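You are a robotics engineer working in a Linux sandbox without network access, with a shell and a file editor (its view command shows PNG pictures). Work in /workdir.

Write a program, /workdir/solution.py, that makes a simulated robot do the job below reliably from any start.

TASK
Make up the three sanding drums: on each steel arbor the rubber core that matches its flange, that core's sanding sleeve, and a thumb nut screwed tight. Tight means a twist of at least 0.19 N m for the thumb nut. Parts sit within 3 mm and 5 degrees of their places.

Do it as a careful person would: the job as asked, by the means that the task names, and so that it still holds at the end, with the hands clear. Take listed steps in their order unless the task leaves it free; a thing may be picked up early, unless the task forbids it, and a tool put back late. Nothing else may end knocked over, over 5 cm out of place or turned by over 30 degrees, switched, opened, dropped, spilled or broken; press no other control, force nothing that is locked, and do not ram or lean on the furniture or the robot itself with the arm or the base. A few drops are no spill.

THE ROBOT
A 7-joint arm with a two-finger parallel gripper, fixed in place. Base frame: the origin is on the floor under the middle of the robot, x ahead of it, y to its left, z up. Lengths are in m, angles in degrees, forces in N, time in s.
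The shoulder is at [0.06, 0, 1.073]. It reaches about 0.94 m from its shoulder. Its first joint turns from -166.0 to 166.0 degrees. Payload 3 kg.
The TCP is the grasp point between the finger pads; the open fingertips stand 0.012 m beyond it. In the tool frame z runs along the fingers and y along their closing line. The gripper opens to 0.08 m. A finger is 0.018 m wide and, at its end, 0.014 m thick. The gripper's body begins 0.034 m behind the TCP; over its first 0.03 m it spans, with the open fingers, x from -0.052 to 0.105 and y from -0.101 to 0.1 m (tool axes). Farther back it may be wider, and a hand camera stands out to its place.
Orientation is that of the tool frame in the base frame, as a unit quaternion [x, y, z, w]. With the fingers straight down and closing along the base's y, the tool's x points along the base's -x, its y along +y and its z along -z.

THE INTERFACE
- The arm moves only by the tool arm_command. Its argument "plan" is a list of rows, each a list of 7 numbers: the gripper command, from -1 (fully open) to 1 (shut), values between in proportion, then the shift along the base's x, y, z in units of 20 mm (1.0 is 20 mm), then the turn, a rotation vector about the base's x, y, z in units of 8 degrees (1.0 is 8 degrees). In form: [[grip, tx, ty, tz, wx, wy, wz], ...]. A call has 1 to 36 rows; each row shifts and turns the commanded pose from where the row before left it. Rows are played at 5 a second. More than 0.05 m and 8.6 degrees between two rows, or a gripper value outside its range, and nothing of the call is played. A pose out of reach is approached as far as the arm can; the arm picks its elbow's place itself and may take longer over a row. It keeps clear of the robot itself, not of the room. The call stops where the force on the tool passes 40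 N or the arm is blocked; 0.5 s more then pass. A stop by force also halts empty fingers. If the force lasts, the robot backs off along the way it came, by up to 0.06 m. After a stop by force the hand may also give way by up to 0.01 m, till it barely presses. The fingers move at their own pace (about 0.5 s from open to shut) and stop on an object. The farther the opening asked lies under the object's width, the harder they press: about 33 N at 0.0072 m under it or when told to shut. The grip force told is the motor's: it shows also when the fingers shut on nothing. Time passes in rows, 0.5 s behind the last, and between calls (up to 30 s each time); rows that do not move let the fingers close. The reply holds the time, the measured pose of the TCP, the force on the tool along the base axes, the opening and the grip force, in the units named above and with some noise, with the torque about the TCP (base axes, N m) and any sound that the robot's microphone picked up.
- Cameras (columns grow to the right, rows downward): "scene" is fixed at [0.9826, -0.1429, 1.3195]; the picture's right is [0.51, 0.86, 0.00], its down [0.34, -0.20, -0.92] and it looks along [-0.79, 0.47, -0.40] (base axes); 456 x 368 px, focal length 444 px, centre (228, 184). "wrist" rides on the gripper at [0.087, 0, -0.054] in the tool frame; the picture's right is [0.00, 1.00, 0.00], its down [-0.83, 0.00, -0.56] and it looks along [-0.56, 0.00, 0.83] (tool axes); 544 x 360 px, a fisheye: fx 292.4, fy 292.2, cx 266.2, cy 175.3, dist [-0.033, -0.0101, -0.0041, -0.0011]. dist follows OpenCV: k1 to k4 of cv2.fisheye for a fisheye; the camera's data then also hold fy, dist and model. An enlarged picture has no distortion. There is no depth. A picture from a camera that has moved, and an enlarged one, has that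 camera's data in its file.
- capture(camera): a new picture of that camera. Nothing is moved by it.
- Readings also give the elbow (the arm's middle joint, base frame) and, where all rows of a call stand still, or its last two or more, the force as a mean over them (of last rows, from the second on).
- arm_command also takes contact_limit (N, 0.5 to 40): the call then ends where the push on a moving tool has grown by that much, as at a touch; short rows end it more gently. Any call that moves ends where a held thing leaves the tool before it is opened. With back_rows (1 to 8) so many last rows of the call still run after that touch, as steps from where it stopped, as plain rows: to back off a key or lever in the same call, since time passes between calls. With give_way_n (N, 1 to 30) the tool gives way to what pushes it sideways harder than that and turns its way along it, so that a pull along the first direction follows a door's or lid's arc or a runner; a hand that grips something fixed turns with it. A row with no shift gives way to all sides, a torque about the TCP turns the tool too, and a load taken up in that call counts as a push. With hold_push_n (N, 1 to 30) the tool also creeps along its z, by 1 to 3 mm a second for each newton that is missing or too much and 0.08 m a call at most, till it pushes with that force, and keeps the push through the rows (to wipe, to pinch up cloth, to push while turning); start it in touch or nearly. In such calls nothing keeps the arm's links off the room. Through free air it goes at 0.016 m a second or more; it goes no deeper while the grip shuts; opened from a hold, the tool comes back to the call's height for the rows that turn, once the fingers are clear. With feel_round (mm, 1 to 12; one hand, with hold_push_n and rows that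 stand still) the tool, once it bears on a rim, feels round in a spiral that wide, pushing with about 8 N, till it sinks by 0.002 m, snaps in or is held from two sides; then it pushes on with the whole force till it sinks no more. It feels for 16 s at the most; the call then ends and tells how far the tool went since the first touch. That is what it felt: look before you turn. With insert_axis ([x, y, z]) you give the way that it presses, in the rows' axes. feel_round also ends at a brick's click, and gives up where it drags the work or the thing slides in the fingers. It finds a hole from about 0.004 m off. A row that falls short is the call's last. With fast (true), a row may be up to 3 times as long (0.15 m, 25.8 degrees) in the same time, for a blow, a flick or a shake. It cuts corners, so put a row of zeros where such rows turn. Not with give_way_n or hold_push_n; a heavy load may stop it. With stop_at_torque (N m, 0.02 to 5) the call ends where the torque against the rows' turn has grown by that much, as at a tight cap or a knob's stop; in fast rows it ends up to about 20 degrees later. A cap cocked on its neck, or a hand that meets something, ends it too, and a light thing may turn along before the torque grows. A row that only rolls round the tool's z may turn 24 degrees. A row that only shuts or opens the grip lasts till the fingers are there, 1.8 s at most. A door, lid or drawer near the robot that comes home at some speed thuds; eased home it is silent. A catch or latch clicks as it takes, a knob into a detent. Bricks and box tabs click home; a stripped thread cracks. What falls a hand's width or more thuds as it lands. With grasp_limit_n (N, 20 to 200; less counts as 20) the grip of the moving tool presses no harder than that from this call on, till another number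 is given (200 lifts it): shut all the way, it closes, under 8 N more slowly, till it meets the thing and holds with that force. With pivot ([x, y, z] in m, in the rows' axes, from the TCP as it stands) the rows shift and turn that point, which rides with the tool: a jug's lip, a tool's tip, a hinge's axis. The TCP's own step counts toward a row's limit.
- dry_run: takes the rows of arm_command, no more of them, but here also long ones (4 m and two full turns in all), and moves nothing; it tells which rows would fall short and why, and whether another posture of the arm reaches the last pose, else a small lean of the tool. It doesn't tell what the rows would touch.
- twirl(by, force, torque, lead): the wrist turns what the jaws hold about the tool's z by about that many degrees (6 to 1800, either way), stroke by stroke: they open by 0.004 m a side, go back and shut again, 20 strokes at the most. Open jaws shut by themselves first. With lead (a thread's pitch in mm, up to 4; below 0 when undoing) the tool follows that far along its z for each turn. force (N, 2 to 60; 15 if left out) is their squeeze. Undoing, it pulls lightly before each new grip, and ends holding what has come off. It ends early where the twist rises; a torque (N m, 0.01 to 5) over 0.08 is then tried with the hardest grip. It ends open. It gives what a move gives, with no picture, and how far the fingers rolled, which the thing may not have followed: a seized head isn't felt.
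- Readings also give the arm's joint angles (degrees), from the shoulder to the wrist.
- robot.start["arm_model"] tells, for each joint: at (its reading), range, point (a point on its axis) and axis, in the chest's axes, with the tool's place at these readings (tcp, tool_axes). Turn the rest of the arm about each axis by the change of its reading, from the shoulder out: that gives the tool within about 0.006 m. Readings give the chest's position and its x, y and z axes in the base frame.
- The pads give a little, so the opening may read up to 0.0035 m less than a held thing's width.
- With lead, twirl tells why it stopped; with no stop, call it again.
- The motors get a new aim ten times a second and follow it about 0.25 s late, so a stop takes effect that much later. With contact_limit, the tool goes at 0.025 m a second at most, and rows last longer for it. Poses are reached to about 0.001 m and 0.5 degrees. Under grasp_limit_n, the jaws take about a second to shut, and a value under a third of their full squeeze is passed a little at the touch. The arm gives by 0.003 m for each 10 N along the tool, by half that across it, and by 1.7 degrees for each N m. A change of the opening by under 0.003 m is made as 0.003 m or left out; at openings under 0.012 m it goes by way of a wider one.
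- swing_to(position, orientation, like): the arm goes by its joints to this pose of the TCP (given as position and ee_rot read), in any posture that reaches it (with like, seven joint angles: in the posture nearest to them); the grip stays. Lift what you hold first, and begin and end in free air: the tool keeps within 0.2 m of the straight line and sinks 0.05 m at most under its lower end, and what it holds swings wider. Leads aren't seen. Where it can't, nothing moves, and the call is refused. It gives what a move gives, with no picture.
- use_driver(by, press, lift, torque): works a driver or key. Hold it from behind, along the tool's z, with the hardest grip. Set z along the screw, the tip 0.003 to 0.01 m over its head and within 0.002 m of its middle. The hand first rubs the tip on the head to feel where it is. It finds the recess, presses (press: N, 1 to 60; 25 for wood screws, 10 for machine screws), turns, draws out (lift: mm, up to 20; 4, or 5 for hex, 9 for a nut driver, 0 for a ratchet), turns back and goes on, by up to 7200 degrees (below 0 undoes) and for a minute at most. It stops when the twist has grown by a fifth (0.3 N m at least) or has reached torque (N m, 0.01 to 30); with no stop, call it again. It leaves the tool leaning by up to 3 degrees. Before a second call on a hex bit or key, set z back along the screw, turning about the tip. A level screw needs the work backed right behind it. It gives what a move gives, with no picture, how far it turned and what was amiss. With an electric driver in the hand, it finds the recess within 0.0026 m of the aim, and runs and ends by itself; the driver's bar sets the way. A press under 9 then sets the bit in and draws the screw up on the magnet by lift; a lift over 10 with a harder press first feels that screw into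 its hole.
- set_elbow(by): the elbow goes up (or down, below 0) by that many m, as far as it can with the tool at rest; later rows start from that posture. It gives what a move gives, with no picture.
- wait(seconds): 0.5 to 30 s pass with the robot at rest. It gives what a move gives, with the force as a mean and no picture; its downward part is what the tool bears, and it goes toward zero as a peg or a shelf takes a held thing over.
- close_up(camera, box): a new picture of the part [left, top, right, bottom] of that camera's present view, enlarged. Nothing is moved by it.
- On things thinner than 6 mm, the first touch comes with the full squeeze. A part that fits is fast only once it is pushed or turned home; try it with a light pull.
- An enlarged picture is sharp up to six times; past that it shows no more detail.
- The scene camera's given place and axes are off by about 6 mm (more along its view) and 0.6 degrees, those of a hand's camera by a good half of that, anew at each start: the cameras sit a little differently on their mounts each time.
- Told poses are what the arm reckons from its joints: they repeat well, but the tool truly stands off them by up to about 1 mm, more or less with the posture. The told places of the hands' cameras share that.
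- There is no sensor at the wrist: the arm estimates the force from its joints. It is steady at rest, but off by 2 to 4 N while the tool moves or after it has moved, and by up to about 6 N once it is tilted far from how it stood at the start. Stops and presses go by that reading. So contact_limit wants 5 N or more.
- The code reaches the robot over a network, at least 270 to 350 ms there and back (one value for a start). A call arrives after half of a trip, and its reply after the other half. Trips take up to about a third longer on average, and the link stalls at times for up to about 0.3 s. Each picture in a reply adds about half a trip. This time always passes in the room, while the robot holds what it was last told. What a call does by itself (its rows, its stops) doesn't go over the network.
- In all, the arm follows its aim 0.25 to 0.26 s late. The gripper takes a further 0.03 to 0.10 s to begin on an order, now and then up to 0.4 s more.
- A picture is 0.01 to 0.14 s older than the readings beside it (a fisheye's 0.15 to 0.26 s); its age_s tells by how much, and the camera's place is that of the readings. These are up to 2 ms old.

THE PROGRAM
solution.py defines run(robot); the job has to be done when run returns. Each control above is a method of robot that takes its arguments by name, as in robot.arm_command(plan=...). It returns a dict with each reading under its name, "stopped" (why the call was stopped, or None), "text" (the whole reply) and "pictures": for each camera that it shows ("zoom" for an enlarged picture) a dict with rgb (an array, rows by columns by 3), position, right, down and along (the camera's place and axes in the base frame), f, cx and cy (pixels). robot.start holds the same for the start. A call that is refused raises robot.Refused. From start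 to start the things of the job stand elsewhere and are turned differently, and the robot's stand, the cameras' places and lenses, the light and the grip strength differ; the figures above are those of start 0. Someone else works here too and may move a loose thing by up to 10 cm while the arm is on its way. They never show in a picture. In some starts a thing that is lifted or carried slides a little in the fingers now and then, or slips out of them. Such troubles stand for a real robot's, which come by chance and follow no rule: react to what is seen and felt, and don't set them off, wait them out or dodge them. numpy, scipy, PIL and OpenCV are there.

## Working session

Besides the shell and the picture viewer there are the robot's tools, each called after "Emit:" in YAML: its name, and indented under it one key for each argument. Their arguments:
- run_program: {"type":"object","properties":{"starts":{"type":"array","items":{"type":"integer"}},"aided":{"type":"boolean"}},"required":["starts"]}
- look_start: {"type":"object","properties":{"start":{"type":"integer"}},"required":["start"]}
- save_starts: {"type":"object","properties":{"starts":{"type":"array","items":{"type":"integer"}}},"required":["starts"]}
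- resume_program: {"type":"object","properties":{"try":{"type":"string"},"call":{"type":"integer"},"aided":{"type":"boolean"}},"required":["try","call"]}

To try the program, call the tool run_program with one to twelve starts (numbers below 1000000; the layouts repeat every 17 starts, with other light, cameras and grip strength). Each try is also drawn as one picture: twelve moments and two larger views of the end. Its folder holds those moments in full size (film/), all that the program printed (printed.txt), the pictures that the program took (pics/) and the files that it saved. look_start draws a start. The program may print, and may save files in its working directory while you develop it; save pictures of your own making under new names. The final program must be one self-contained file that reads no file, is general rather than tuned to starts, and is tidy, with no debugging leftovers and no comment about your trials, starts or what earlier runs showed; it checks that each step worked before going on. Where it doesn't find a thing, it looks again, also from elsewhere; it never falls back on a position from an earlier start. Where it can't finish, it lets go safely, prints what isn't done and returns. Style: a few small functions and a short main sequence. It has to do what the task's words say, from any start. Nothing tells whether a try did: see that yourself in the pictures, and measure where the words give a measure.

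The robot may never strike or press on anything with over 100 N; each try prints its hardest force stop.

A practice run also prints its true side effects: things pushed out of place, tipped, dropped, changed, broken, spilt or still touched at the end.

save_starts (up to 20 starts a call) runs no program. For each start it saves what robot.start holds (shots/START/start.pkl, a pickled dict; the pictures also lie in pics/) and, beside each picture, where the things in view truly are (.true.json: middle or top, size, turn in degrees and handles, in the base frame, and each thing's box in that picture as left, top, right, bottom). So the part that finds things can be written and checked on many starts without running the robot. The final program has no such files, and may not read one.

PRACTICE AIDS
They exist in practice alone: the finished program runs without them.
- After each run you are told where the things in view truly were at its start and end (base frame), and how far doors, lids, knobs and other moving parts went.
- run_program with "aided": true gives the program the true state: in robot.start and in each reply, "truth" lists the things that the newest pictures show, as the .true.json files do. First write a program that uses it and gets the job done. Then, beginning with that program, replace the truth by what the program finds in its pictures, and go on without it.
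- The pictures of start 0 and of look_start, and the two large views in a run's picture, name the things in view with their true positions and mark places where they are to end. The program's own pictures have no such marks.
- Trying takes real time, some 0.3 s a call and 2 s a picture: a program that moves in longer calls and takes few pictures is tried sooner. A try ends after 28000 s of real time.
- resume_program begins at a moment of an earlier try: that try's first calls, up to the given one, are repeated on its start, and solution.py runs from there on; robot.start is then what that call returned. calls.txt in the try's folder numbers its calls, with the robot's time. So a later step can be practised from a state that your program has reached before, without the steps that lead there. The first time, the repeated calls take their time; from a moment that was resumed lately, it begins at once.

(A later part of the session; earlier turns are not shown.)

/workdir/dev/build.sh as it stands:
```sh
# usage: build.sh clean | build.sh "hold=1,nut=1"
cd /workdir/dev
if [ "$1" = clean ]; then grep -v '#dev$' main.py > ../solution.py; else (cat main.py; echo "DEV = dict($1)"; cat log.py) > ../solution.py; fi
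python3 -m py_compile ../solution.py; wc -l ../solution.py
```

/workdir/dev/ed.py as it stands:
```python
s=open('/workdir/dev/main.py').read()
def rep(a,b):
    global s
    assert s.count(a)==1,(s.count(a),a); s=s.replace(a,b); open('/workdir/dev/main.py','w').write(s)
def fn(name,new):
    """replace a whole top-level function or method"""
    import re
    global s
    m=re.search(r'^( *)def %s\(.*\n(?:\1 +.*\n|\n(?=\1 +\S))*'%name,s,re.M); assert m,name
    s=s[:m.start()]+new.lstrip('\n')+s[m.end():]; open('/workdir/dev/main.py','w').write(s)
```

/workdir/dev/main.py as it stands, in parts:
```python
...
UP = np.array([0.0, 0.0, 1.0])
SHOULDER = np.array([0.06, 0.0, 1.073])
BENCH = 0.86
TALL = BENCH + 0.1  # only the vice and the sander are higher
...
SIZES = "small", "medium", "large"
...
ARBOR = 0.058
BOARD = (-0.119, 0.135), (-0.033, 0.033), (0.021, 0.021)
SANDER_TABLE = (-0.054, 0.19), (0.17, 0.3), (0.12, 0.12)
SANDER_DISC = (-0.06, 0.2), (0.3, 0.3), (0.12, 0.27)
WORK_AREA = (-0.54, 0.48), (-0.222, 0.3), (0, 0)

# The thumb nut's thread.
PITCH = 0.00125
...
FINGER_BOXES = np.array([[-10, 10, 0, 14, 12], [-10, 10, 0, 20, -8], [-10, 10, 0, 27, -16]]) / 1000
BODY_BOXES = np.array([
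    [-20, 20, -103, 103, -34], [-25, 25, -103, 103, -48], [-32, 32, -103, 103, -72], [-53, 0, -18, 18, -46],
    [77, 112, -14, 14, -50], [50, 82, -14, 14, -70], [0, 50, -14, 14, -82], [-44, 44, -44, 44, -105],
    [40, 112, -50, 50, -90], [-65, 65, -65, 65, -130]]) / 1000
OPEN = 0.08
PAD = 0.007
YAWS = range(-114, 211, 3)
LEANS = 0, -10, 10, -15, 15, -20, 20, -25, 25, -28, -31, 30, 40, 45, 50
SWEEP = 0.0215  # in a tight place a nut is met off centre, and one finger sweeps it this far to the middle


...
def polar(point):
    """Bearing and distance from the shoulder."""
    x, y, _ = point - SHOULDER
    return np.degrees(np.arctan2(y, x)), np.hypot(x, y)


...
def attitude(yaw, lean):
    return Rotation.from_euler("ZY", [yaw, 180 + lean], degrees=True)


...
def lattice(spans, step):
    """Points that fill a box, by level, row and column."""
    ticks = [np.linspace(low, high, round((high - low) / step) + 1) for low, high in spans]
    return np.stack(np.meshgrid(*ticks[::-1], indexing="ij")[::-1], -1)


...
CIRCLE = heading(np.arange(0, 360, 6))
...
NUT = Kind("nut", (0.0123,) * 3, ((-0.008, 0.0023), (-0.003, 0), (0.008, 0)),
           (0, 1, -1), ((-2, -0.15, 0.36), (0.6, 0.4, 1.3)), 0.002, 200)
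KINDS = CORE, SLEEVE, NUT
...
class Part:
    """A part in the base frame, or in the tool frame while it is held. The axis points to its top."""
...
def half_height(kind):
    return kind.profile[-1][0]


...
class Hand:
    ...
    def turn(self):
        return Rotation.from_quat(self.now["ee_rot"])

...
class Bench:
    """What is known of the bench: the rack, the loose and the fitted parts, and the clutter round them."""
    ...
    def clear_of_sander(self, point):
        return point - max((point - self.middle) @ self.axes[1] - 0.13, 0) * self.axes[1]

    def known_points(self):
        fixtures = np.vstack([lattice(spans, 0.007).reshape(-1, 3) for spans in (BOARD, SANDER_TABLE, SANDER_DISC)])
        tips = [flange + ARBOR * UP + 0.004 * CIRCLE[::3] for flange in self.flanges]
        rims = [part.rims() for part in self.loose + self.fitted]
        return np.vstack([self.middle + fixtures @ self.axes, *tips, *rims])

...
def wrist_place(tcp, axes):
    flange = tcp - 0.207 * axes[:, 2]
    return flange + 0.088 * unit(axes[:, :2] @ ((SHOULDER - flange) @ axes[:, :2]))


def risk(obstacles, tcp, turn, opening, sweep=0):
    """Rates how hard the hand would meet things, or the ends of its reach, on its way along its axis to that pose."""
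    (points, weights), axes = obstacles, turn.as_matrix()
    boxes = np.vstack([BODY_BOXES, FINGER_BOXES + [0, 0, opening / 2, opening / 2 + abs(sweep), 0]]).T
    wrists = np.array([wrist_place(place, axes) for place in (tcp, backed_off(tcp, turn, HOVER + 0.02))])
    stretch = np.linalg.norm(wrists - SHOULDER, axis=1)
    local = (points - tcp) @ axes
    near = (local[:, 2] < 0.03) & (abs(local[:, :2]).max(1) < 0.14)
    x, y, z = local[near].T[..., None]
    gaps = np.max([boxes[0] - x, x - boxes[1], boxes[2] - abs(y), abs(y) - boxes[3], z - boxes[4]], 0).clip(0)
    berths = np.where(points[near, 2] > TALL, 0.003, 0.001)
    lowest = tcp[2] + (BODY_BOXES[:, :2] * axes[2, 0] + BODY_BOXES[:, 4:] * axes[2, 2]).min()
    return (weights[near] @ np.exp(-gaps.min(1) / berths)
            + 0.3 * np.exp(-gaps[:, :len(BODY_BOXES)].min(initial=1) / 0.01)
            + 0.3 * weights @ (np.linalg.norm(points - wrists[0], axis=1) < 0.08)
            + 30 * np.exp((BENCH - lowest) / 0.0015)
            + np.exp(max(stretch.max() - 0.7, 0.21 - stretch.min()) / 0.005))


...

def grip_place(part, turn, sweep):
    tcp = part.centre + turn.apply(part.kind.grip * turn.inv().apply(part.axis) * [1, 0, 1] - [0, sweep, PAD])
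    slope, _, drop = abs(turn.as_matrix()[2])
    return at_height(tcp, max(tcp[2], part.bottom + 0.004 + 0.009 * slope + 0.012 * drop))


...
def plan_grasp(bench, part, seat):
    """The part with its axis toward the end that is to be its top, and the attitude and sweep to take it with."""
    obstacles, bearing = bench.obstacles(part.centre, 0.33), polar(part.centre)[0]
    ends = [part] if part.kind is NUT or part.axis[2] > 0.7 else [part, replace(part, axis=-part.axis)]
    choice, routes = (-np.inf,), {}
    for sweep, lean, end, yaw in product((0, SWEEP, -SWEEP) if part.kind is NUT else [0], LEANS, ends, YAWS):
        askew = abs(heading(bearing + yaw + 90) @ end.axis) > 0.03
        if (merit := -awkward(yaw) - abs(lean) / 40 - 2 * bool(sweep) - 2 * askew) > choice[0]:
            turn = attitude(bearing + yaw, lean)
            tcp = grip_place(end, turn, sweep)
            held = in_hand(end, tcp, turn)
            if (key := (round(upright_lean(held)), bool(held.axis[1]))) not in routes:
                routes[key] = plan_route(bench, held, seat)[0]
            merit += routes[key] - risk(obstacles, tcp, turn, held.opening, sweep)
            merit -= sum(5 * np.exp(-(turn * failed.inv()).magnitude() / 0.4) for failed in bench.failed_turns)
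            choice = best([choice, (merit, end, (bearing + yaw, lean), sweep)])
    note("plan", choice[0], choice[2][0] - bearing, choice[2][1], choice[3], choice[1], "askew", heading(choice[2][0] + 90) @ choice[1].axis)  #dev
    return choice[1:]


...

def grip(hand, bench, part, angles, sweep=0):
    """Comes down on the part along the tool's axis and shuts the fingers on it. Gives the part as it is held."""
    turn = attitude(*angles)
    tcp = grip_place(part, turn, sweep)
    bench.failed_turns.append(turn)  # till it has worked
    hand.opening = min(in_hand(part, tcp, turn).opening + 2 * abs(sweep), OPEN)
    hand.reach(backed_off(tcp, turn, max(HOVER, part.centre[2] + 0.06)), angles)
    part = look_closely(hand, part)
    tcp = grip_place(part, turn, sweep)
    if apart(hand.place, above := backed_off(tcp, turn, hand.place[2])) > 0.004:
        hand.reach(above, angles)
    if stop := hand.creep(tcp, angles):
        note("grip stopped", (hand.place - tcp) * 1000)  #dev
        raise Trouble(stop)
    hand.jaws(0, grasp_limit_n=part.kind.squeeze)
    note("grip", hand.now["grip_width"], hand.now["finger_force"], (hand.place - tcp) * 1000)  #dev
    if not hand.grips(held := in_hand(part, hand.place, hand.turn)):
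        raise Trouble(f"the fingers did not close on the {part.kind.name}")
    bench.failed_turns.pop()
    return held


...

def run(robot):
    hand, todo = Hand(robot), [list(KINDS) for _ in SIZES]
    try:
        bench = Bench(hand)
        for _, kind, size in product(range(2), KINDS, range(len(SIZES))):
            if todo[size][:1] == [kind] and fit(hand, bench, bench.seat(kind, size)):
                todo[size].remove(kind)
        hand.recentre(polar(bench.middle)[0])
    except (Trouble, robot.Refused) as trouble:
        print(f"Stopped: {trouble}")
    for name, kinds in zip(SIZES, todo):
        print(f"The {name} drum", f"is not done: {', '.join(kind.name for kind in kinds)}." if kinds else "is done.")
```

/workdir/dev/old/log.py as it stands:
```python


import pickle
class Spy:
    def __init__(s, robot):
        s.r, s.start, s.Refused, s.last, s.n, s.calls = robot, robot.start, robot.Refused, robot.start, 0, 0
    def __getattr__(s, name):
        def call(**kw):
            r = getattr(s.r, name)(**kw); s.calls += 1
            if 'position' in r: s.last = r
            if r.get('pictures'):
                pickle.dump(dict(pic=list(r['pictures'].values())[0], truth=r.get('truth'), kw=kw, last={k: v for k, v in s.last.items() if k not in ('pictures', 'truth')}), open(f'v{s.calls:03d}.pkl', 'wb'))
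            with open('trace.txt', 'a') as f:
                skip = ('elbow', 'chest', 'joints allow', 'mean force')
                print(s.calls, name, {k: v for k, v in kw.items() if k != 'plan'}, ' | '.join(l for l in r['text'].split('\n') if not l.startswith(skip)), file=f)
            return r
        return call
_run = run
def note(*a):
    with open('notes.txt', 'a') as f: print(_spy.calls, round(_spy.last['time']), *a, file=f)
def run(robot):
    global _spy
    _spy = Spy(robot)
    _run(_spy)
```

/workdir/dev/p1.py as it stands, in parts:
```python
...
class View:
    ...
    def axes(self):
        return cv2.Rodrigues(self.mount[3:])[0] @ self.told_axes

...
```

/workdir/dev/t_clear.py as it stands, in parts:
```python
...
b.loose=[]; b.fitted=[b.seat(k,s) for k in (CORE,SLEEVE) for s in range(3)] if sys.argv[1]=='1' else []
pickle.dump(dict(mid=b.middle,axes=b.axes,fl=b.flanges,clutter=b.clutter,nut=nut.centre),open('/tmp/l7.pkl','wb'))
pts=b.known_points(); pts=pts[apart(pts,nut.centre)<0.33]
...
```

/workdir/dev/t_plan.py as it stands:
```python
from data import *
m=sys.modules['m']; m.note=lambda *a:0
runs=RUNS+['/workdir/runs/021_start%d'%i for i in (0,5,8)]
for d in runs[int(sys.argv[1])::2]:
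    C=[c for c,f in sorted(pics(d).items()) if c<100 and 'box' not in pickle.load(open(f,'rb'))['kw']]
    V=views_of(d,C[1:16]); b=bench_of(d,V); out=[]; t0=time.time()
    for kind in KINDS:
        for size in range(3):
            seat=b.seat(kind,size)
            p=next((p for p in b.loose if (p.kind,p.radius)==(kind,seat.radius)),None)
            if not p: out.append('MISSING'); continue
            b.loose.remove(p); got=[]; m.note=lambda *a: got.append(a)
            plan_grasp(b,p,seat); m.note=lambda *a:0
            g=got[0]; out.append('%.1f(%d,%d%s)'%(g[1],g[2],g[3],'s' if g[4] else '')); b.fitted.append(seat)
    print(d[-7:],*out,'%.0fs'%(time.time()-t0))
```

```bash
cd /workdir/dev; cp main.py old/main_044.py; python3 - <<'E'
from ed import *
rep('''SWEEP = 0.0215  # in a tight place a nut is met off centre, and one finger sweeps it this far to the middle
''','''# In a tight place a nut is met off centre: near the pads' edge, and so that one finger sweeps it to the middle.
CENTRED = 0, 0
OFF_CENTRE = list(product((0, -0.005, 0.005), (0, 0.023, -0.023)))
''')
rep("[-53, 0, -18, 18, -46]","[-55, 0, -20, 20, -46]")
rep('''def grip_place(part, turn, sweep):
    tcp = part.centre + turn.apply(part.kind.grip * turn.inv().apply(part.axis) * [1, 0, 1] - [0, sweep, PAD])''',
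'''def grip_place(part, turn, offset):
    tcp = part.centre + turn.apply(part.kind.grip * turn.inv().apply(part.axis) * [1, 0, 1] - [*offset, PAD])''')
rep("and the attitude and sweep to take it with","and the attitude and offset to take it with")
rep("for sweep, lean, end, yaw in product((0, SWEEP, -SWEEP) if part.kind is NUT else [0], LEANS, ends, YAWS):","for offset, lean, end, yaw in product(OFF_CENTRE if part.kind is NUT else [CENTRED], LEANS, ends, YAWS):")
rep("- 2 * bool(sweep) - 2 * askew","- np.abs(offset) @ [100, 80] - 2 * askew")
rep("tcp = grip_place(end, turn, sweep)","tcp = grip_place(end, turn, offset)")
rep("risk(obstacles, tcp, turn, held.opening, sweep)","risk(obstacles, tcp, turn, held.opening, offset[1])")
rep("(bearing + yaw, lean), sweep)])","(bearing + yaw, lean), offset)])")
rep("def grip(hand, bench, part, angles, sweep=0):","def grip(hand, bench, part, angles, offset=CENTRED):")
rep('''    tcp = grip_place(part, turn, sweep)
    bench''','''    tcp = grip_place(part, turn, offset)
    bench''')
rep("+ 2 * abs(sweep), OPEN)","+ 2 * abs(offset[1]), OPEN)")
rep("    tcp = grip_place(part, turn, sweep)\n","    tcp = grip_place(part, turn, offset)\n")
E
cat > t_scan.py <<'E'
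from data import *
m=sys.modules['m']
L=pickle.load(open('/tmp/l7.pkl','rb'))
b=Bench.__new__(Bench); b.middle,b.axes,b.flanges,b.clutter=L['mid'],L['axes'],L['fl'],L['clutter']; b.loose=[]; b.failed_turns=[]
table=b.middle+lattice([(-0.054,0.19),(0.17,0.25),(0.12,0.12)],0.002).reshape(-1,3)@b.axes
def gap(pts,tcp,turn,w0,w1):
    if not len(pts): return 99,0
    boxes=np.vstack([BODY_BOXES,FINGER_BOXES+[0,0,w0/2,w1/2,0]]).T
    x,y,z=((pts-tcp)@turn.as_matrix()).T[...,None]
    g=np.max([boxes[0]-x,x-boxes[1],boxes[2]-abs(y),abs(y)-boxes[3],z-boxes[4]],0)
    return round(g.min()*1000,1),int(g.min(0).argmin())
def show(part,seat):
    got=[]; m.note=lambda *a: got.append(a); t0=time.time()
    p,ang,off=plan_grasp(b,part,seat); turn=attitude(*ang); tcp=grip_place(p,turn,off); g=got[0]
    w0=p.radius*2+0.012; w1=min(w0+2*abs(off[1]),0.08)
    rims=np.vstack([q.rims() for q in b.fitted]+[f+ARBOR*UP+0.004*CIRCLE for f in b.flanges])
    print(part.kind.name,part.radius,np.round((part.centre-b.middle)@b.axes.T*1000)[:2],'merit %.1f yaw %d lean %d'%tuple(g[1:4]),off,'table',gap(table,tcp,turn,w0,w1),'drums',gap(rims,tcp,turn,w0,w1),'clutter',gap(b.clutter,tcp,turn,w0,w1),'%.0fs'%(time.time()-t0),flush=True)
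    return turn
order=[b.seat(k,s) for k in KINDS for s in range(3)]
if __name__=='__main__':
  if sys.argv[1]=='7':
    b.fitted=order[:7]
    for _ in range(3): b.failed_turns.append(show(Part(NUT,0.0123,L['nut'],UP),order[7]))
  else:
    b.clutter=b.clutter[:0]
    for n in eval(sys.argv[1]):
        seat=order[n]; b.fitted=order[:n]
        for along in (-0.04,0,0.04,0.09,0.14):
            c=b.middle+np.array([along,0.17-seat.radius-0.004,half_height(seat.kind)])@b.axes
            show(replace(seat,centre=c),seat)
E
python3 t_scan.py 7 & python3 t_scan.py "[0,3,5,7]"; wait
```

```text
core 0.013 [-40. 153.] merit -1.8 yaw 111 lean 50 (0, 0) table (np.float64(6.4), 4) drums (np.float64(11.5), 0) clutter (99, 0) 1s
core 0.013 [  0. 153.] merit -1.9 yaw 120 lean 50 (0, 0) table (np.float64(6.5), 4) drums (np.float64(15.8), 9) clutter (99, 0) 1s
core 0.013 [ 40. 153.] merit -2.3 yaw 180 lean 45 (0, 0) table (np.float64(7.4), 4) drums (np.float64(5.4), 9) clutter (99, 0) 1s
core 0.013 [ 90. 153.] merit -3.0 yaw 156 lean 45 (0, 0) table (np.float64(4.4), 2) drums (np.float64(2.8), 9) clutter (99, 0) 1s
core 0.013 [140. 153.] merit -2.8 yaw 201 lean 50 (0, 0) table (np.float64(10.0), 4) drums (np.float64(15.1), 2) clutter (99, 0) 1s
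sleeve 0.016 [-40. 150.] merit -1.8 yaw 126 lean 50 (0, 0) table (np.float64(6.6), 4) drums (np.float64(8.7), 9) clutter (99, 0) 1s
sleeve 0.016 [  0. 150.] merit -1.9 yaw 117 lean 50 (0, 0) table (np.float64(5.9), 4) drums (np.float64(7.2), 0) clutter (99, 0) 2s
sleeve 0.016 [ 40. 150.] merit -3.1 yaw 156 lean 40 (0, 0) table (np.float64(4.1), 4) drums (np.float64(14.1), 2) clutter (99, 0) 2s
sleeve 0.016 [ 90. 150.] merit -3.2 yaw 162 lean 40 (0, 0) table (np.float64(4.1), 4) drums (np.float64(9.7), 9) clutter (99, 0) 1s
sleeve 0.016 [140. 150.] merit -2.2 yaw 18 lean -31 (0, 0) table (np.float64(3.6), 3) drums (np.float64(4.7), 8) clutter (99, 0) 1s
sleeve 0.028 [-40. 138.] merit -1.3 yaw -66 lean -31 (0, 0) table (np.float64(6.5), 3) drums (np.float64(14.1), 0) clutter (99, 0) 2s
nut 0.0123 [ 92. 154.] merit -6.8 yaw 24 lean -28 (-0.005, 0.023) table (np.float64(-0.1), 3) drums (np.float64(3.3), 8) clutter (np.float64(16.1), 4) 17s
sleeve 0.028 [  0. 138.] merit -1.7 yaw 144 lean 45 (0, 0) table (np.float64(11.2), 4) drums (np.float64(6.2), 2) clutter (99, 0) 2s
sleeve 0.028 [ 40. 138.] merit -1.8 yaw 174 lean 40 (0, 0) table (np.float64(9.2), 4) drums (np.float64(9.8), 9) clutter (99, 0) 2s
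sleeve 0.028 [ 90. 138.] merit -1.8 yaw 156 lean 45 (0, 0) table (np.float64(11.4), 4) drums (np.float64(4.8), 7) clutter (99, 0) 2s
sleeve 0.028 [140. 138.] merit -1.1 yaw 27 lean -31 (0, 0) table (np.float64(10.0), 3) drums (np.float64(20.9), 8) clutter (99, 0) 1s
nut 0.0123 [-40. 154.] merit -3.0 yaw -48 lean -28 (-0.005, 0) table (np.float64(1.9), 3) drums (np.float64(7.9), 8) clutter (99, 0) 10s
nut 0.0123 [ 92. 154.] merit -11.3 yaw 24 lean -31 (-0.005, 0.023) table (np.float64(3.4), 3) drums (np.float64(3.3), 8) clutter (np.float64(15.9), 0) 18s
nut 0.0123 [  0. 154.] merit -7.0 yaw -54 lean -31 (-0.005, 0) table (np.float64(0.0), 2) drums (np.float64(2.5), 2) clutter (99, 0) 14s
nut 0.0123 [ 92. 154.] merit -15.2 yaw 33 lean -31 (-0.005, 0) table (np.float64(-2.9), 2) drums (np.float64(2.0), 8) clutter (np.float64(10.9), 4) 19s
nut 0.0123 [ 40. 154.] merit -17.2 yaw -12 lean -15 (-0.005, 0.023) table (np.float64(-4.4), 3) drums (np.float64(0.8), 8) clutter (99, 0) 14s
nut 0.0123 [ 90. 154.] merit -7.3 yaw 27 lean -31 (-0.005, 0.023) table (np.float64(2.1), 3) drums (np.float64(8.8), 8) clutter (99, 0) 14s
nut 0.0123 [140. 154.] merit -2.0 yaw 21 lean -28 (0, 0) table (np.float64(5.0), 3) drums (np.float64(9.8), 8) clutter (99, 0) 5s
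```

```bash
cd /workdir/dev; cat > t_clear2.py <<'E'
from t_scan import *
b.fitted=order[:int(sys.argv[1])]
fix=b.middle+lattice(BOARD,0.007).reshape(-1,3)@b.axes
edge=b.middle+np.vstack([lattice(s,0.003).reshape(-1,3) for s in ([(-0.054,0.19),(0.17,0.17),(0.12,0.12)],[(-0.054,-0.054),(0.17,0.3),(0.12,0.12)],[(0.19,0.19),(0.17,0.3),(0.12,0.12)])])@b.axes
pts=np.vstack([b.known_points()[::2],edge])
for back in (0.154,0.14):
  for along in (-0.02,0.01,0.04,0.065,0.09,0.115):
    nut=Part(NUT,0.0123,b.middle+np.array([along,back,0.008])@b.axes,UP); bearing=polar(nut.centre)[0]; res=[]
    for off,lean,yaw in product(OFF_CENTRE,(-31,-28,-25,-20,-15,30,35,40,45,50,55,60,65),range(-114,211,3)):
        turn=attitude(bearing+yaw,lean); A=turn.as_matrix(); tcp=grip_place(nut,turn,off)
        loc=(pts-tcp)@A; near=(loc[:,2]<0.03)&(abs(loc[:,:2]).max(1)<0.13)
        g=gap(pts[near][::6],tcp,turn,0.0366,min(0.0366+2*abs(off[1]),0.08))
        if g[0]>-2: g=gap(pts[near],tcp,turn,0.0366,min(0.0366+2*abs(off[1]),0.08))
        else: continue
        lowest=tcp[2]+(BODY_BOXES[:,:2]*A[2,0]+BODY_BOXES[:,4:]*A[2,2]).min()-BENCH
        if lowest>0.003 and np.linalg.norm(wrist_place(tcp,A)-SHOULDER)<0.71: res.append((g[0],off[0]*1000,off[1]*1000,lean,yaw,g[1]))
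    res.sort(reverse=True); out=[]
    for q in res:
        if all(abs(q[3]-o[3])>6 or abs(q[4]-o[4])>25 for o in out): out.append(q)
    print(back,along,*[np.array(o) for o in out[:3]],flush=True)
E
python3 t_clear2.py 0 > /tmp/c0.txt & python3 t_clear2.py 6 > /tmp/c1.txt; wait; cat /tmp/c0.txt; echo; cat /tmp/c1.txt
```

```text
0.154 -0.02 [  9.4  -5.   23.  -31.  -63.    2. ] [  6.3   0.  -23.   45.  117.    0. ] [  4.2  -5.   23.  -20.  -36.    3. ]
0.154 0.01 [  3.7   5.  -23.   45.  111.    8. ] [  1.9   5.   23.   45.  210.    4. ] [  1.7   5.    0.  -31.  -33.    3. ]
0.154 0.04 [  2.6  -5.  -23.  -20.   15.    3. ] [  2.3  -5.   23.  -20.  -15.    3. ] [  1.4   5.  -23.   45.  129.    9. ]
0.154 0.065 [  2.  -5. -23. -20.  12.   3.] [ -0.1   0.  -23.   45.  150.    4. ] [ -0.8   0.   23.  -31.   21.    8. ]
0.154 0.09 [  5.5  -5.   23.  -31.   21.    3. ] [  1.2   0.  -23.   45.  144.    4. ] [  0.7  -5.   23.  -20.    3.    8. ]
0.154 0.115 [  9.9  -5.   23.  -31.   15.    3. ] [   4.6    5.    23.    45.  -114.     2. ] [  2.3  -5.   23.  -20.   -9.    4. ]
0.14 -0.02 [ 11.7  -5.    0.  -31.  -60.    3. ] [  6.9   0.  -23.   35.  105.    8. ] [ 6.2  5.   0.  50.  87.   8. ]
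0.14 0.01 [  5.2   5.  -23.   40.  138.    4. ] [  4.8   5.  -23.   50.   90.    0. ] [  3.9   5.   23.   40.  210.    4. ]
0.14 0.04 [  4.1  -5.  -23.  -15.   18.    8. ] [  3.7   5.  -23.   40.  132.    2. ] [  3.3   0.   23.  -15.  -15.    3. ]
0.14 0.065 [  3.6   0.    0.  -20.  -15.    8. ] [  2.8   0.  -23.  -15.   12.    8. ] [  2.7   5.  -23.   40.  153.    4. ]
0.14 0.09 [ 11.5  -5.   23.  -31.   27.    3. ] [  4.4   5.  -23.   40.  147.    4. ] [  4.2  -5.   23.  -20.   18.    3. ]
0.14 0.115 [ 15.8  -5.    0.  -31.   36.    3. ] [  7.7  -5.    0.  -20.   24.    3. ] [  6.5   5.  -23.   40.  141.    4. ]

0.154 -0.02 [  4.1   0.  -23.   50.   90.    8. ] [  3.6  -5.   23.  -31.  -75.    0. ] [  1.5   0.   23.  -20.  -36.    2. ]
0.154 0.01 [ -0.7   0.    0.  -28.  -36.    2. ] [ -1.4   5.  -23.   40.  132.    2. ] [ -1.7   5.  -23.   45.  102.    0. ]
0.154 0.04 [ -3.6   0.  -23.   45.  126.    2. ] [ -6.3   0.  -23.   45.  210.    4. ] [ -7.3   5.  -23.   35.  177.    4. ]
0.154 0.065 [ -6.1   0.  -23.   45.  210.    4. ] [ -6.5  -5.  -23.   40.  144.    4. ] [ -7.4   5.    0.   35.  183.    4. ]
0.154 0.09 [  2.6  -5.   23.  -31.   27.    3. ] [ -2.4   5.  -23.   40.  144.    4. ] [ -7.3  -5.   23.   40.  186.    4. ]
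0.154 0.115 [  8.3  -5.    0.  -31.   30.    3. ] [   2.1    5.    23.    50.  -102.     8. ] [ -1.5   5.  -23.   40.  141.    2. ]
0.14 -0.02 [ 10.  -5.   0. -31. -72.   3.] [ 6.2  5.   0.  50.  87.   8. ] [  2.8  -5.  -23.  -31.  -45.    8. ]
0.14 0.01 [  1.3  -5.  -23.  -31.  -51.    3. ] [  0.1   0.   23.  -15.    0.    3. ] [ -0.2   0.  -23.   35.  132.    4. ]
0.14 0.04 [  0.8   0.    0.  -15.    0.    8. ] [ -1.2   0.   23.   40.  201.    3. ] [ -1.5   5.    0.   40.  129.    2. ]
0.14 0.065 [  0.9  -5.    0.  -15.  -12.    8. ] [ -1.7  -5.  -23.   40.  156.    4. ] [ -3.3   5.   23.   50.  132.    4. ]
0.14 0.09 [  9.8  -5.   23.  -31.   30.    8. ] [ -0.9  -5.   23.  -15.   15.    3. ] [ -1.1  -5.  -23.   40.  150.    7. ]
0.14 0.115 [ 14.1  -5.   23.  -31.   24.    8. ] [  6.2   5.   23.   50.  -93.    2. ] [  5.3  -5.    0.  -20.   30.    8. ]
```

```bash
cd /workdir/dev; cat > t_clear3.py <<'E'
from t_scan import *
b.fitted=order[:int(sys.argv[1])]
edge=b.middle+np.vstack([lattice(s,0.003).reshape(-1,3) for s in ([(-0.054,0.19),(0.17,0.17),(0.12,0.12)],[(-0.054,-0.054),(0.17,0.3),(0.12,0.12)],[(0.19,0.19),(0.17,0.3),(0.12,0.12)])])@b.axes
pts=np.vstack([b.known_points()[::2],edge])
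for back in (0.154,):
  for along in (0.01,0.04,0.065,0.09):
    nut=Part(NUT,0.0123,b.middle+np.array([along,back,0.008])@b.axes,UP); bearing=polar(nut.centre)[0]; res=[]
    for off,lean,roll,yaw in product([(-0.005,0),(0.005,0),(0,0.02),(0,-0.02)],range(-30,61,5),range(-30,31,10),range(-114,211,6)):
        turn=attitude(bearing+yaw,0)*Rotation.from_euler('XY',[roll,lean],degrees=True); A=turn.as_matrix()
        op=min(0.038+2*abs(off[1]),0.08)
        tcp=nut.centre+0.002*UP-turn.apply([*off,PAD]); tcp[2]=BENCH+0.003+abs(A[2])@[0.009,op/2+0.014,0.012]
        if tcp[2]-abs(A[2])@[0.004,-0.0125,0.012]>BENCH+0.013: continue
        lowest=tcp[2]+(BODY_BOXES[:,:2]*A[2,0]+BODY_BOXES[:,4:]*A[2,2]-BODY_BOXES[:,3:4]*abs(A[2,1])).min()-BENCH
        if lowest<0.003 or gap(edge[::3],tcp,turn,0.0366,op)[0]<0: continue
        loc=(pts-tcp)@A; near=(loc[:,2]<0.03)&(abs(loc[:,:2]).max(1)<0.13)
        g=gap(pts[near],tcp,turn,0.0366,op)
        if np.linalg.norm(wrist_place(tcp,A)-SHOULDER)<0.71: res.append((g[0],off[0]*1000,off[1]*1000,lean,yaw,roll,g[1]))
    res.sort(reverse=True); out=[]
    for q in res:
        if all(abs(q[3]-o[3])>6 or abs(q[4]-o[4])>25 for o in out): out.append(q)
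    print(back,along,*[np.array(o) for o in out[:3]],flush=True)
E
python3 t_clear3.py 0 > /tmp/c0.txt & python3 t_clear3.py 6 > /tmp/c1.txt; wait; cat /tmp/c0.txt; echo; cat /tmp/c1.txt
```

```text
0.154 0.01 [  4.2   0.  -20.   50.  114.    0.    0. ] [  0.7   5.    0.  -30.  -30.    0.    4. ] [  0.6  -5.    0.  -20.   -6.    0.    4. ]
0.154 0.04 [  0.1  -5.    0.  -20.   -6.    0.    3. ] [ -2.6   0.  -20.   50.  132.    0.    9. ] [ -7.1   5.    0.  -30.   18.    0.    4. ]
0.154 0.065 [  0.5  -5.    0.  -20.    6.    0.    3. ] [ -1.9   0.  -20.   45.  150.    0.    4. ] [ -3.7   5.    0.  -30.  -18.    0.    4. ]
0.154 0.09 [  0.6   0.   20.  -30.   24.    0.    3. ] [  0.1  -5.    0.  -20.    0.    0.    4. ] [ -0.3   0.  -20.   45.  144.    0.    4. ]

0.154 0.01 [ -3.3   0.  -20.  -30.  -30.    0.    8. ] [ -4.5   0.  -20.   50.  108.    0.    0. ] [ -6.1   0.  -20.   45.  138.    0.    9. ]
0.154 0.04 [ -7.1   0.  -20.   45.  132.    0.    9. ] [ -7.3  -5.    0.  -20.   -6.    0.    8. ] [-16.7   0.   20.   50.  198.    0.    9. ]
0.154 0.065 [ -7.3  -5.    0.  -20.   -6.  -10.    8. ] [ -9.8   0.  -20.   45.  150.    0.    2. ] [-13.4   5.    0.  -30.  -18.    0.    8. ]
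0.154 0.09 [ -1.5   0.   20.  -30.   24.    0.    8. ] [ -8.5  -5.    0.  -25.  -12.   10.    8. ] [ -9.   0. -20.  45. 144.   0.   2.]
```

```bash
cd /workdir/dev; sed 's#/workdir/dev/main.py#/workdir/dev/old/main_044.py#' data.py > data44.py; sed 's/from data import/from data44 import/' t_plan.py > t_plan44.py; python3 - <<'E'
from ed import *
rep("[-55, 0, -20, 20, -46]","[-54, 0, -19, 19, -46]")
rep('''    berths = np.where(points[near, 2] > TALL, 0.003, 0.001)
''','''    tall = points[near, 2] > TALL
''')
rep('''np.exp(-gaps.min(1) / berths)''','''np.exp(-gaps.min(1) / np.where(tall, 0.003, 0.001))''')
rep('''            + 30 * np.exp((BENCH - lowest) / 0.0015)
''','''            + 15 * np.exp(-gaps[tall & (weights[near] == 1)].min(initial=1) / 0.0015)
            + 30 * np.exp((BENCH - lowest) / 0.0015)
''')
E
cat > t_scan2.py <<'E'
from t_scan import *
b.fitted=[order[0],order[3]]
if sys.argv[1]=='0.154':
    for _ in range(3): b.failed_turns.append(show(Part(NUT,0.0123,L['nut'],UP),order[6]))
b.failed_turns=[]; b.clutter=b.clutter[:0]
for along in (-0.05,-0.02,0.01,0.04,0.065,0.09,0.115,0.15):
    show(Part(NUT,0.0123,b.middle+np.array([along,float(sys.argv[1]),0.008])@b.axes,UP),order[6])
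if sys.argv[1]!='0.154':
  b.fitted=order[:6]
  for back in 0.13,0.12,0.11:
    for along in (0.01,0.04,0.065):
      show(Part(NUT,0.0123,b.middle+np.array([along,back,0.008])@b.axes,UP),order[6])
E
sed -i 's/return round(g.min()\*1000,1)/return round(float(g.min())*1000,1)/' t_scan.py
python3 t_scan2.py 0.154 > /tmp/c0.txt & python3 t_scan2.py 0.14 > /tmp/c1.txt; wait; cat /tmp/c0.txt; echo; cat /tmp/c1.txt
```

```text
nut 0.0123 [ 92. 154.] merit -6.0 yaw 21 lean -31 (-0.005, 0.023) table (6.3, 3) drums (17.2, 9) clutter (10.1, 4) 13s
nut 0.0123 [ 92. 154.] merit -10.1 yaw 144 lean 45 (0.005, -0.023) table (2.8, 4) drums (0.8, 2) clutter (12.1, 10) 15s
nut 0.0123 [ 92. 154.] merit -10.8 yaw 27 lean -31 (-0.005, 0) table (5.5, 2) drums (11.7, 8) clutter (4.9, 4) 14s
nut 0.0123 [-50. 154.] merit -1.7 yaw -48 lean -28 (-0.005, 0) table (8.7, 3) drums (13.9, 8) clutter (99, 0) 3s
nut 0.0123 [-20. 154.] merit -4.2 yaw -60 lean -28 (-0.005, 0.023) table (5.8, 2) drums (4.2, 8) clutter (99, 0) 10s
nut 0.0123 [ 10. 154.] merit -7.1 yaw 108 lean 45 (0.005, -0.023) table (2.2, 8) drums (8.7, 2) clutter (99, 0) 11s
nut 0.0123 [ 40. 154.] merit -5.6 yaw -15 lean -20 (-0.005, 0.023) table (3.4, 3) drums (5.3, 8) clutter (99, 0) 11s
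nut 0.0123 [ 65. 154.] merit -6.7 yaw 12 lean -20 (-0.005, -0.023) table (3.1, 3) drums (2.0, 8) clutter (99, 0) 12s
nut 0.0123 [ 90. 154.] merit -6.0 yaw 21 lean -28 (-0.005, 0.023) table (2.9, 3) drums (17.9, 8) clutter (99, 0) 12s
nut 0.0123 [115. 154.] merit -1.9 yaw 24 lean -28 (-0.005, 0) table (7.6, 3) drums (15.8, 9) clutter (99, 0) 5s
nut 0.0123 [150. 154.] merit -1.4 yaw 12 lean -28 (0, 0) table (8.7, 3) drums (19.5, 8) clutter (99, 0) 3s

nut 0.0123 [-50. 140.] merit -1.1 yaw -54 lean -28 (0, 0) table (12.0, 3) drums (17.0, 8) clutter (99, 0) 2s
nut 0.0123 [-20. 140.] merit -1.3 yaw -57 lean -28 (0, 0) table (8.6, 3) drums (8.8, 8) clutter (99, 0) 3s
nut 0.0123 [ 10. 140.] merit -4.1 yaw 18 lean -20 (-0.005, 0) table (2.3, 2) drums (4.9, 8) clutter (99, 0) 10s
nut 0.0123 [ 40. 140.] merit -3.3 yaw 12 lean -15 (-0.005, 0) table (3.8, 3) drums (3.2, 4) clutter (99, 0) 9s
nut 0.0123 [ 65. 140.] merit -2.2 yaw -15 lean -20 (0, 0) table (4.9, 2) drums (3.6, 8) clutter (99, 0) 4s
nut 0.0123 [ 90. 140.] merit -3.2 yaw 24 lean -28 (0, 0.023) table (8.0, 3) drums (15.7, 9) clutter (99, 0) 8s
nut 0.0123 [115. 140.] merit -1.0 yaw 30 lean -28 (0, 0) table (12.7, 3) drums (19.6, 9) clutter (99, 0) 2s
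nut 0.0123 [150. 140.] merit -0.9 yaw 15 lean -25 (0, 0) table (15.0, 3) drums (20.7, 9) clutter (99, 0) 1s
nut 0.0123 [ 10. 130.] merit -3.1 yaw 12 lean -10 (-0.005, 0) table (4.6, 2) drums (3.7, 4) clutter (99, 0) 11s
nut 0.0123 [ 40. 130.] merit -2.0 yaw 0 lean -10 (-0.005, 0) table (9.0, 3) drums (4.1, 8) clutter (99, 0) 7s
nut 0.0123 [ 65. 130.] merit -2.3 yaw -9 lean -10 (-0.005, 0) table (5.6, 3) drums (4.2, 4) clutter (99, 0) 7s
nut 0.0123 [ 10. 120.] merit -1.1 yaw 12 lean -10 (0, 0) table (8.7, 2) drums (3.9, 4) clutter (99, 0) 2s
nut 0.0123 [ 40. 120.] merit -0.9 yaw 0 lean -10 (0, 0) table (13.9, 3) drums (5.0, 8) clutter (99, 0) 2s
nut 0.0123 [ 65. 120.] merit -1.5 yaw -9 lean -10 (0, 0) table (10.1, 3) drums (2.4, 4) clutter (99, 0) 4s
nut 0.0123 [ 10. 110.] merit -1.3 yaw -30 lean -10 (0, 0) table (11.0, 2) drums (2.0, 4) clutter (99, 0) 3s
nut 0.0123 [ 40. 110.] merit -0.7 yaw 0 lean -10 (0, 0) table (23.7, 3) drums (5.1, 4) clutter (99, 0) 1s
nut 0.0123 [ 65. 110.] merit -1.6 yaw -12 lean -10 (0, 0) table (17.3, 3) drums (1.8, 4) clutter (99, 0) 4s
```

```bash
cd /workdir/dev; python3 - <<'E'
from ed import *
rep('''def run(robot):''','''def work_order(bench):
    """Kind by kind, but a nut by the sander's table goes on the small drum before the other drums bar the way to it."""
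    def hemmed_in(part):
        along, back, _ = bench.axes @ (part.centre - bench.middle)
        return part.kind is NUT and back > ROOMY and SANDER_TABLE[0][0] < along < SANDER_TABLE[0][1]

    jobs = list(product(KINDS, range(len(SIZES))))
    if any(map(hemmed_in, bench.loose)):
        bench.loose.sort(key=hemmed_in, reverse=True)
        jobs.sort(key=lambda job: job[1] > 0)
    return jobs


def run(robot):''')
rep("for _, kind, size in product(range(2), KINDS, range(len(SIZES))):","for kind, size in 2 * work_order(bench):")
rep("@ self.axes[1] - 0.13, 0)","@ self.axes[1] - ROOMY, 0)")
rep('''WORK_AREA = (-0.54, 0.48), (-0.222, 0.3), (0, 0)
''','''WORK_AREA = (-0.54, 0.48), (-0.222, 0.3), (0, 0)
ROOMY = 0.13  # farther back than this the sander crowds the hand
''')
E
(python3 t_plan.py 0; python3 t_plan.py 1) > /tmp/n.txt & (python3 t_plan44.py 0; python3 t_plan44.py 1) > /tmp/o.txt; wait; sed -i 's/s)/)/g' /tmp/n.txt /tmp/o.txt; diff <(sed 's/ [0-9]*s$//' /tmp/o.txt) <(sed 's/ [0-9]*s$//' /tmp/n.txt); sh build.sh "notwirl=1,hold=1"
```

```text
2c2
< start12 -0.1(48,0) -0.1(42,0) -0.2(114,0) -0.1(39,0) -0.1(33,0) -0.1(39,0) -0.7(180,10) -0.8(3,-10) -0.3(75,0)
---
> start12 -0.1(48,0) -0.1(42,0) -0.2(114,0) -0.1(39,0) -0.1(33,0) -0.1(39,0) -0.7(180,10) -0.9(3,-10) -0.3(75,0)
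4,5c4,5
< _start3 -0.1(45,0) -0.1(45,0) -0.1(15,0) -1.0(9,-28) -0.1(45,0) -0.2(0,0) -0.2(9,0) -0.4(111,0) -1.2(-21,10)
< _start6 -0.1(63,0) -0.1(44,0) -0.2(-24,0) -0.1(57,0) -0.1(15,0) -0.2(0,0) -0.4(36,0) -0.4(44,0) -0.5(-18,0)
---
> _start3 -0.1(45,0) -0.1(45,0) -0.1(15,0) -1.0(9,-31) -0.1(45,0) -0.2(0,0) -0.2(9,0) -0.4(111,0) -1.2(-21,10)
> _start6 -0.1(63,0) -0.1(44,0) -0.2(-24,0) -0.1(18,0) -0.1(15,0) -0.2(0,0) -0.4(36,0) -0.4(44,0) -0.5(-18,0)
7,9c7,9
< _start5 -0.2(3,0) -0.1(45,0) -0.2(120,0) -0.1(6,0) -0.2(9,0) -0.1(42,0) -0.3(54,0) -0.4(-9,0) -0.9(-27,-15)
< start11 -0.1(66,0) -0.1(45,0) -0.1(9,0) -0.3(33,0) -0.1(33,0) -0.1(27,0) -0.9(3,-15) -0.8(3,-10) -0.4(90,0)
< start13 -0.1(18,0) -0.1(42,0) -0.5(0,-10) -0.1(69,0) -2.4(12,-31) -0.1(69,0) -0.3(-30,0) -1.0(156,0) -0.4(-6,0)
---
> _start5 -0.2(3,0) -0.1(45,0) -0.2(120,0) -0.1(6,0) -0.2(9,0) -0.1(42,0) -0.3(51,0) -0.4(-9,0) -0.9(-27,-15)
> start11 -0.1(63,0) -0.1(45,0) -0.1(9,0) -0.3(177,0) -0.1(33,0) -0.1(27,0) -0.9(3,-15) -0.8(3,-10) -0.4(90,0)
> start13 -0.1(18,0) -0.1(42,0) -0.5(0,-10) -0.1(72,0) -2.5(186,45) -0.1(69,0) -0.3(-30,0) -1.0(156,0) -0.4(-6,0)
12c12
< _start7 -0.4(-12,-10) -0.1(45,0) -0.1(45,0) -0.1(45,0) -0.1(60,0) -0.1(30,0) -7.0(24,-31) -0.5(-3,0) -0.6(180,0)
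---
> _start7 -0.4(-12,-10) -0.1(45,0) -0.1(45,0) -0.1(45,0) -0.1(60,0) -0.1(30,0) -6.6(24,-31) -0.6(-3,0) -0.6(180,0)
1045 ../solution.py
```

Emit:
run_program:
  starts: [1010,7,13,28]
  aided: true

```text
start 1010: the program ran to its end; ended at 521 s after 282 calls; force stops 0; side effects: none; picture: runs/046_start1010/film.png
truly, at the start (base frame, m): small drum core middle [0.33, -0.713, 0.885], turned -154.0 degrees; small sanding sleeve middle [0.239, -0.469, 0.884], turned -52.0 degrees; medium drum core middle [0.18, -0.484, 0.885], turned -86.0 degrees; medium sanding sleeve middle [-0.062, -0.499, 0.884], turned 104.0 degrees; large drum core middle [0.363, -0.528, 0.885], turned -68.0 degrees; large sanding sleeve middle [0.084, -0.468, 0.884], turned -155.0 degrees; thumb nut middle [0.205, -0.537, 0.868], turned 6.0 degrees; thumb nut middle [0.138, -0.546, 0.868], turned 70.0 degrees; thumb nut middle [0.016, -0.768, 0.868], turned 15.0 degrees
truly, at the end (base frame, m): small drum core middle [0.185, -0.614, 0.909], turned -130.0 degrees; small sanding sleeve middle [0.185, -0.614, 0.908], turned -64.0 degrees; medium drum core middle [0.108, -0.614, 0.909], turned -87.0 degrees; medium sanding sleeve middle [0.108, -0.614, 0.908], turned 110.0 degrees; large drum core middle [0.02, -0.614, 0.909], turned -97.0 degrees; large sanding sleeve middle [0.02, -0.614, 0.908], turned -144.0 degrees; thumb nut middle [0.02, -0.614, 0.949], turned 32.0 degrees; thumb nut middle [0.108, -0.614, 0.949], turned -65.0 degrees; thumb nut middle [0.185, -0.614, 0.949], turned 45.0 degrees; pencil middle [0.08, -0.705, 0.864], turned -175.0 degrees; pine offcut middle [0.25, -0.72, 0.87], turned -170.0 degrees
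truly, parts that move: vice jaw slides from 0 (shut) to 80 (open) mm: 0 at the start, 0 to 0 on the way, 0 at the end; vice screw bar turns from 0 (shut) to 200 (open) degrees: 0 at the start, 0 to 0 on the way, 0 at the end; sander switch turns from -10 (shut) to 10 (open) degrees: -10 at the start, -10 to -10 on the way, -10 at the end; sanding disc turns from 0 (shut) to 360 (open) degrees: 0 at the start, 0 to 0 on the way, 0 at the end
The small drum is done.
The medium drum is done.
The large drum is done.

start 7: the program ran to its end; ended at 513 s after 282 calls; force stops 0; side effects: none; picture: runs/046_start7/film.png
truly, at the start (base frame, m): small drum core middle [0.33, -0.713, 0.885], turned -154.0 degrees; small sanding sleeve middle [0.239, -0.469, 0.884], turned -52.0 degrees; medium drum core middle [0.18, -0.484, 0.885], turned -86.0 degrees; medium sanding sleeve middle [-0.062, -0.499, 0.884], turned 104.0 degrees; large drum core middle [0.363, -0.528, 0.885], turned -68.0 degrees; large sanding sleeve middle [0.084, -0.469, 0.884], turned -155.0 degrees; thumb nut middle [0.205, -0.537, 0.868], turned 6.0 degrees; thumb nut middle [0.138, -0.546, 0.868], turned 70.0 degrees; thumb nut middle [0.015, -0.768, 0.868], turned 15.0 degrees; vice jaw middle [-0.3, -0.433, 0.93], slid to 0.0 (shut 0.0, open 0.08); vice screw bar middle [-0.3, -0.359, 0.906], turned to 0.0 degrees (shut 0.0, open 200.0)
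truly, at the end (base frame, m): small drum core middle [0.185, -0.614, 0.909], turned -128.0 degrees; small sanding sleeve middle [0.185, -0.614, 0.908], turned -59.0 degrees; medium drum core middle [0.108, -0.613, 0.909], turned -86.0 degrees; medium sanding sleeve middle [0.108, -0.614, 0.908], turned 109.0 degrees; large drum core middle [0.02, -0.614, 0.909], turned -98.0 degrees; large sanding sleeve middle [0.019, -0.613, 0.908], turned -144.0 degrees; thumb nut middle [0.02, -0.614, 0.949], turned 31.0 degrees; thumb nut middle [0.108, -0.614, 0.949], turned -65.0 degrees; thumb nut middle [0.185, -0.614, 0.949], turned 49.0 degrees; pencil middle [0.08, -0.705, 0.864], turned -175.0 degrees; pine offcut middle [0.25, -0.72, 0.87], turned -170.0 degrees
truly, parts that move: vice jaw slides from 0 (shut) to 80 (open) mm: 0 at the start, 0 to 0 on the way, 0 at the end; vice screw bar turns from 0 (shut) to 200 (open) degrees: 0 at the start, 0 to 0 on the way, 0 at the end; sanding disc turns from 0 (shut) to 360 (open) degrees: 0 at the start, 0 to 0 on the way, 0 at the end; sander switch turns from -10 (shut) to 10 (open) degrees: -10 at the start, -10 to -10 on the way, -10 at the end
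The small drum is done.
The medium drum is done.
The large drum is done.

start 13: the program ran to its end; ended at 513 s after 281 calls; force stops 0; side effects: none; picture: runs/046_start13/film.png
truly, at the start (base frame, m): small drum core middle [0.547, 0.347, 0.885], turned 35.0 degrees; small sanding sleeve middle [0.67, 0.059, 0.884], turned 45.0 degrees; medium drum core middle [0.621, 0.441, 0.885], turned -54.0 degrees; medium sanding sleeve middle [0.812, 0.147, 0.884], turned -64.0 degrees; large drum core middle [0.688, 0.519, 0.885], turned 180.0 degrees; large sanding sleeve middle [0.508, 0.199, 0.884], turned 135.0 degrees; thumb nut middle [0.597, 0.378, 0.868], turned 8.0 degrees; thumb nut middle [0.544, 0.296, 0.868], turned -66.0 degrees; thumb nut middle [0.607, 0.219, 0.868], turned 165.0 degrees; vice jaw middle [0.484, -0.15, 0.93], slid to 0.0 (shut 0.0, open 0.08); vice screw bar middle [0.409, -0.15, 0.906], turned to 0.0 degrees (shut 0.0, open 200.0); open wax tin middle [0.8, 0.0, 0.871], turned -90.0 degrees
truly, at the end (base frame, m): small drum core middle [0.664, 0.335, 0.909], turned 66.0 degrees; small sanding sleeve middle [0.664, 0.335, 0.908], turned 69.0 degrees; medium drum core middle [0.665, 0.258, 0.909], turned -62.0 degrees; medium sanding sleeve middle [0.665, 0.257, 0.908], turned -81.0 degrees; large drum core middle [0.664, 0.17, 0.909], turned -159.0 degrees; large sanding sleeve middle [0.664, 0.169, 0.908], turned -177.0 degrees; thumb nut middle [0.664, 0.335, 0.949], turned 71.0 degrees; thumb nut middle [0.664, 0.17, 0.949], turned -78.0 degrees; thumb nut middle [0.664, 0.258, 0.949], turned 56.0 degrees; pencil middle [0.755, 0.23, 0.864], turned -85.0 degrees; vice jaw middle [0.484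, -0.15, 0.93], slid to 0.0 (shut 0.0, open 0.08); vice screw bar middle [0.409, -0.15, 0.906], turned to 0.0 degrees (shut 0.0, open 200.0)
truly, parts that move: vice jaw slides from 0 (shut) to 80 (open) mm: 0 at the start, 0 to 0 on the way, 0 at the end; vice screw bar turns from 0 (shut) to 200 (open) degrees: 0 at the start, 0 to 0 on the way, 0 at the end; sanding disc turns from 0 (shut) to 360 (open) degrees: 0 at the start, 0 to 0 on the way, 0 at the end; sander switch turns from -10 (shut) to 10 (open) degrees: -10 at the start, -10 to -10 on the way, -10 at the end
The small drum is done.
The medium drum is done.
The large drum is done.

start 28: the program ran to its end; ended at 784 s after 420 calls; force stops 0; side effects: none; picture: runs/046_start28/film.png
truly, at the start (base frame, m): small drum core middle [0.627, -0.049, 0.885], turned 57.0 degrees; small sanding sleeve middle [0.553, 0.014, 0.884], turned 13.0 degrees; medium drum core middle [0.576, 0.405, 0.885], turned 168.0 degrees; medium sanding sleeve middle [0.471, 0.056, 0.884], turned 170.0 degrees; large drum core middle [0.637, 0.279, 0.885], turned 124.0 degrees; large sanding sleeve middle [0.489, 0.195, 0.884], turned -178.0 degrees; thumb nut middle [0.533, 0.336, 0.868], turned 26.0 degrees; thumb nut middle [0.744, 0.327, 0.868], turned -157.0 degrees; thumb nut middle [0.538, 0.094, 0.868], turned -65.0 degrees; pencil middle [0.705, 0.08, 0.864], turned -85.0 degrees
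truly, at the end (base frame, m): small drum core middle [0.614, 0.185, 0.909], turned 135.0 degrees; small sanding sleeve middle [0.614, 0.185, 0.908], turned 42.0 degrees; medium drum core middle [0.614, 0.108, 0.909], turned 144.0 degrees; medium sanding sleeve middle [0.614, 0.108, 0.908], turned -172.0 degrees; large drum core middle [0.614, 0.02, 0.909], turned 133.0 degrees; large sanding sleeve middle [0.614, 0.019, 0.908], turned -179.0 degrees; thumb nut middle [0.614, 0.02, 0.949], turned -26.0 degrees; thumb nut middle [0.614, 0.108, 0.949], turned 166.0 degrees; thumb nut middle [0.614, 0.185, 0.949], turned -7.0 degrees; pencil middle [0.705, 0.08, 0.864], turned -85.0 degrees; pine offcut middle [0.72, 0.25, 0.87], turned -80.0 degrees; dowel pin middle [0.82, 0.256, 0.894], turned -90.0 degrees; dowel pin middle [0.808, 0.277, 0.894], turned -90.0 degrees; sanding disc middle [0.926, 0.04, 0.99], turned to 0.0 degrees (shut 0.0, open 360.0)
truly, parts that move: sanding disc turns from 0 (shut) to 360 (open) degrees: 0 at the start, 0 to 0 on the way, 0 at the end; vice jaw slides from 0 (shut) to 80 (open) mm: 0 at the start, 0 to 0 on the way, 0 at the end; vice screw bar turns from 0 (shut) to 200 (open) degrees: 0 at the start, 0 to 0 on the way, 0 at the end; sander switch turns from -10 (shut) to 10 (open) degrees: -10 at the start, -10 to -10 on the way, -10 at the end
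Trouble with a core: the fingers did not close on the core
The small drum is done.
The medium drum is done.
The large drum is done.
```

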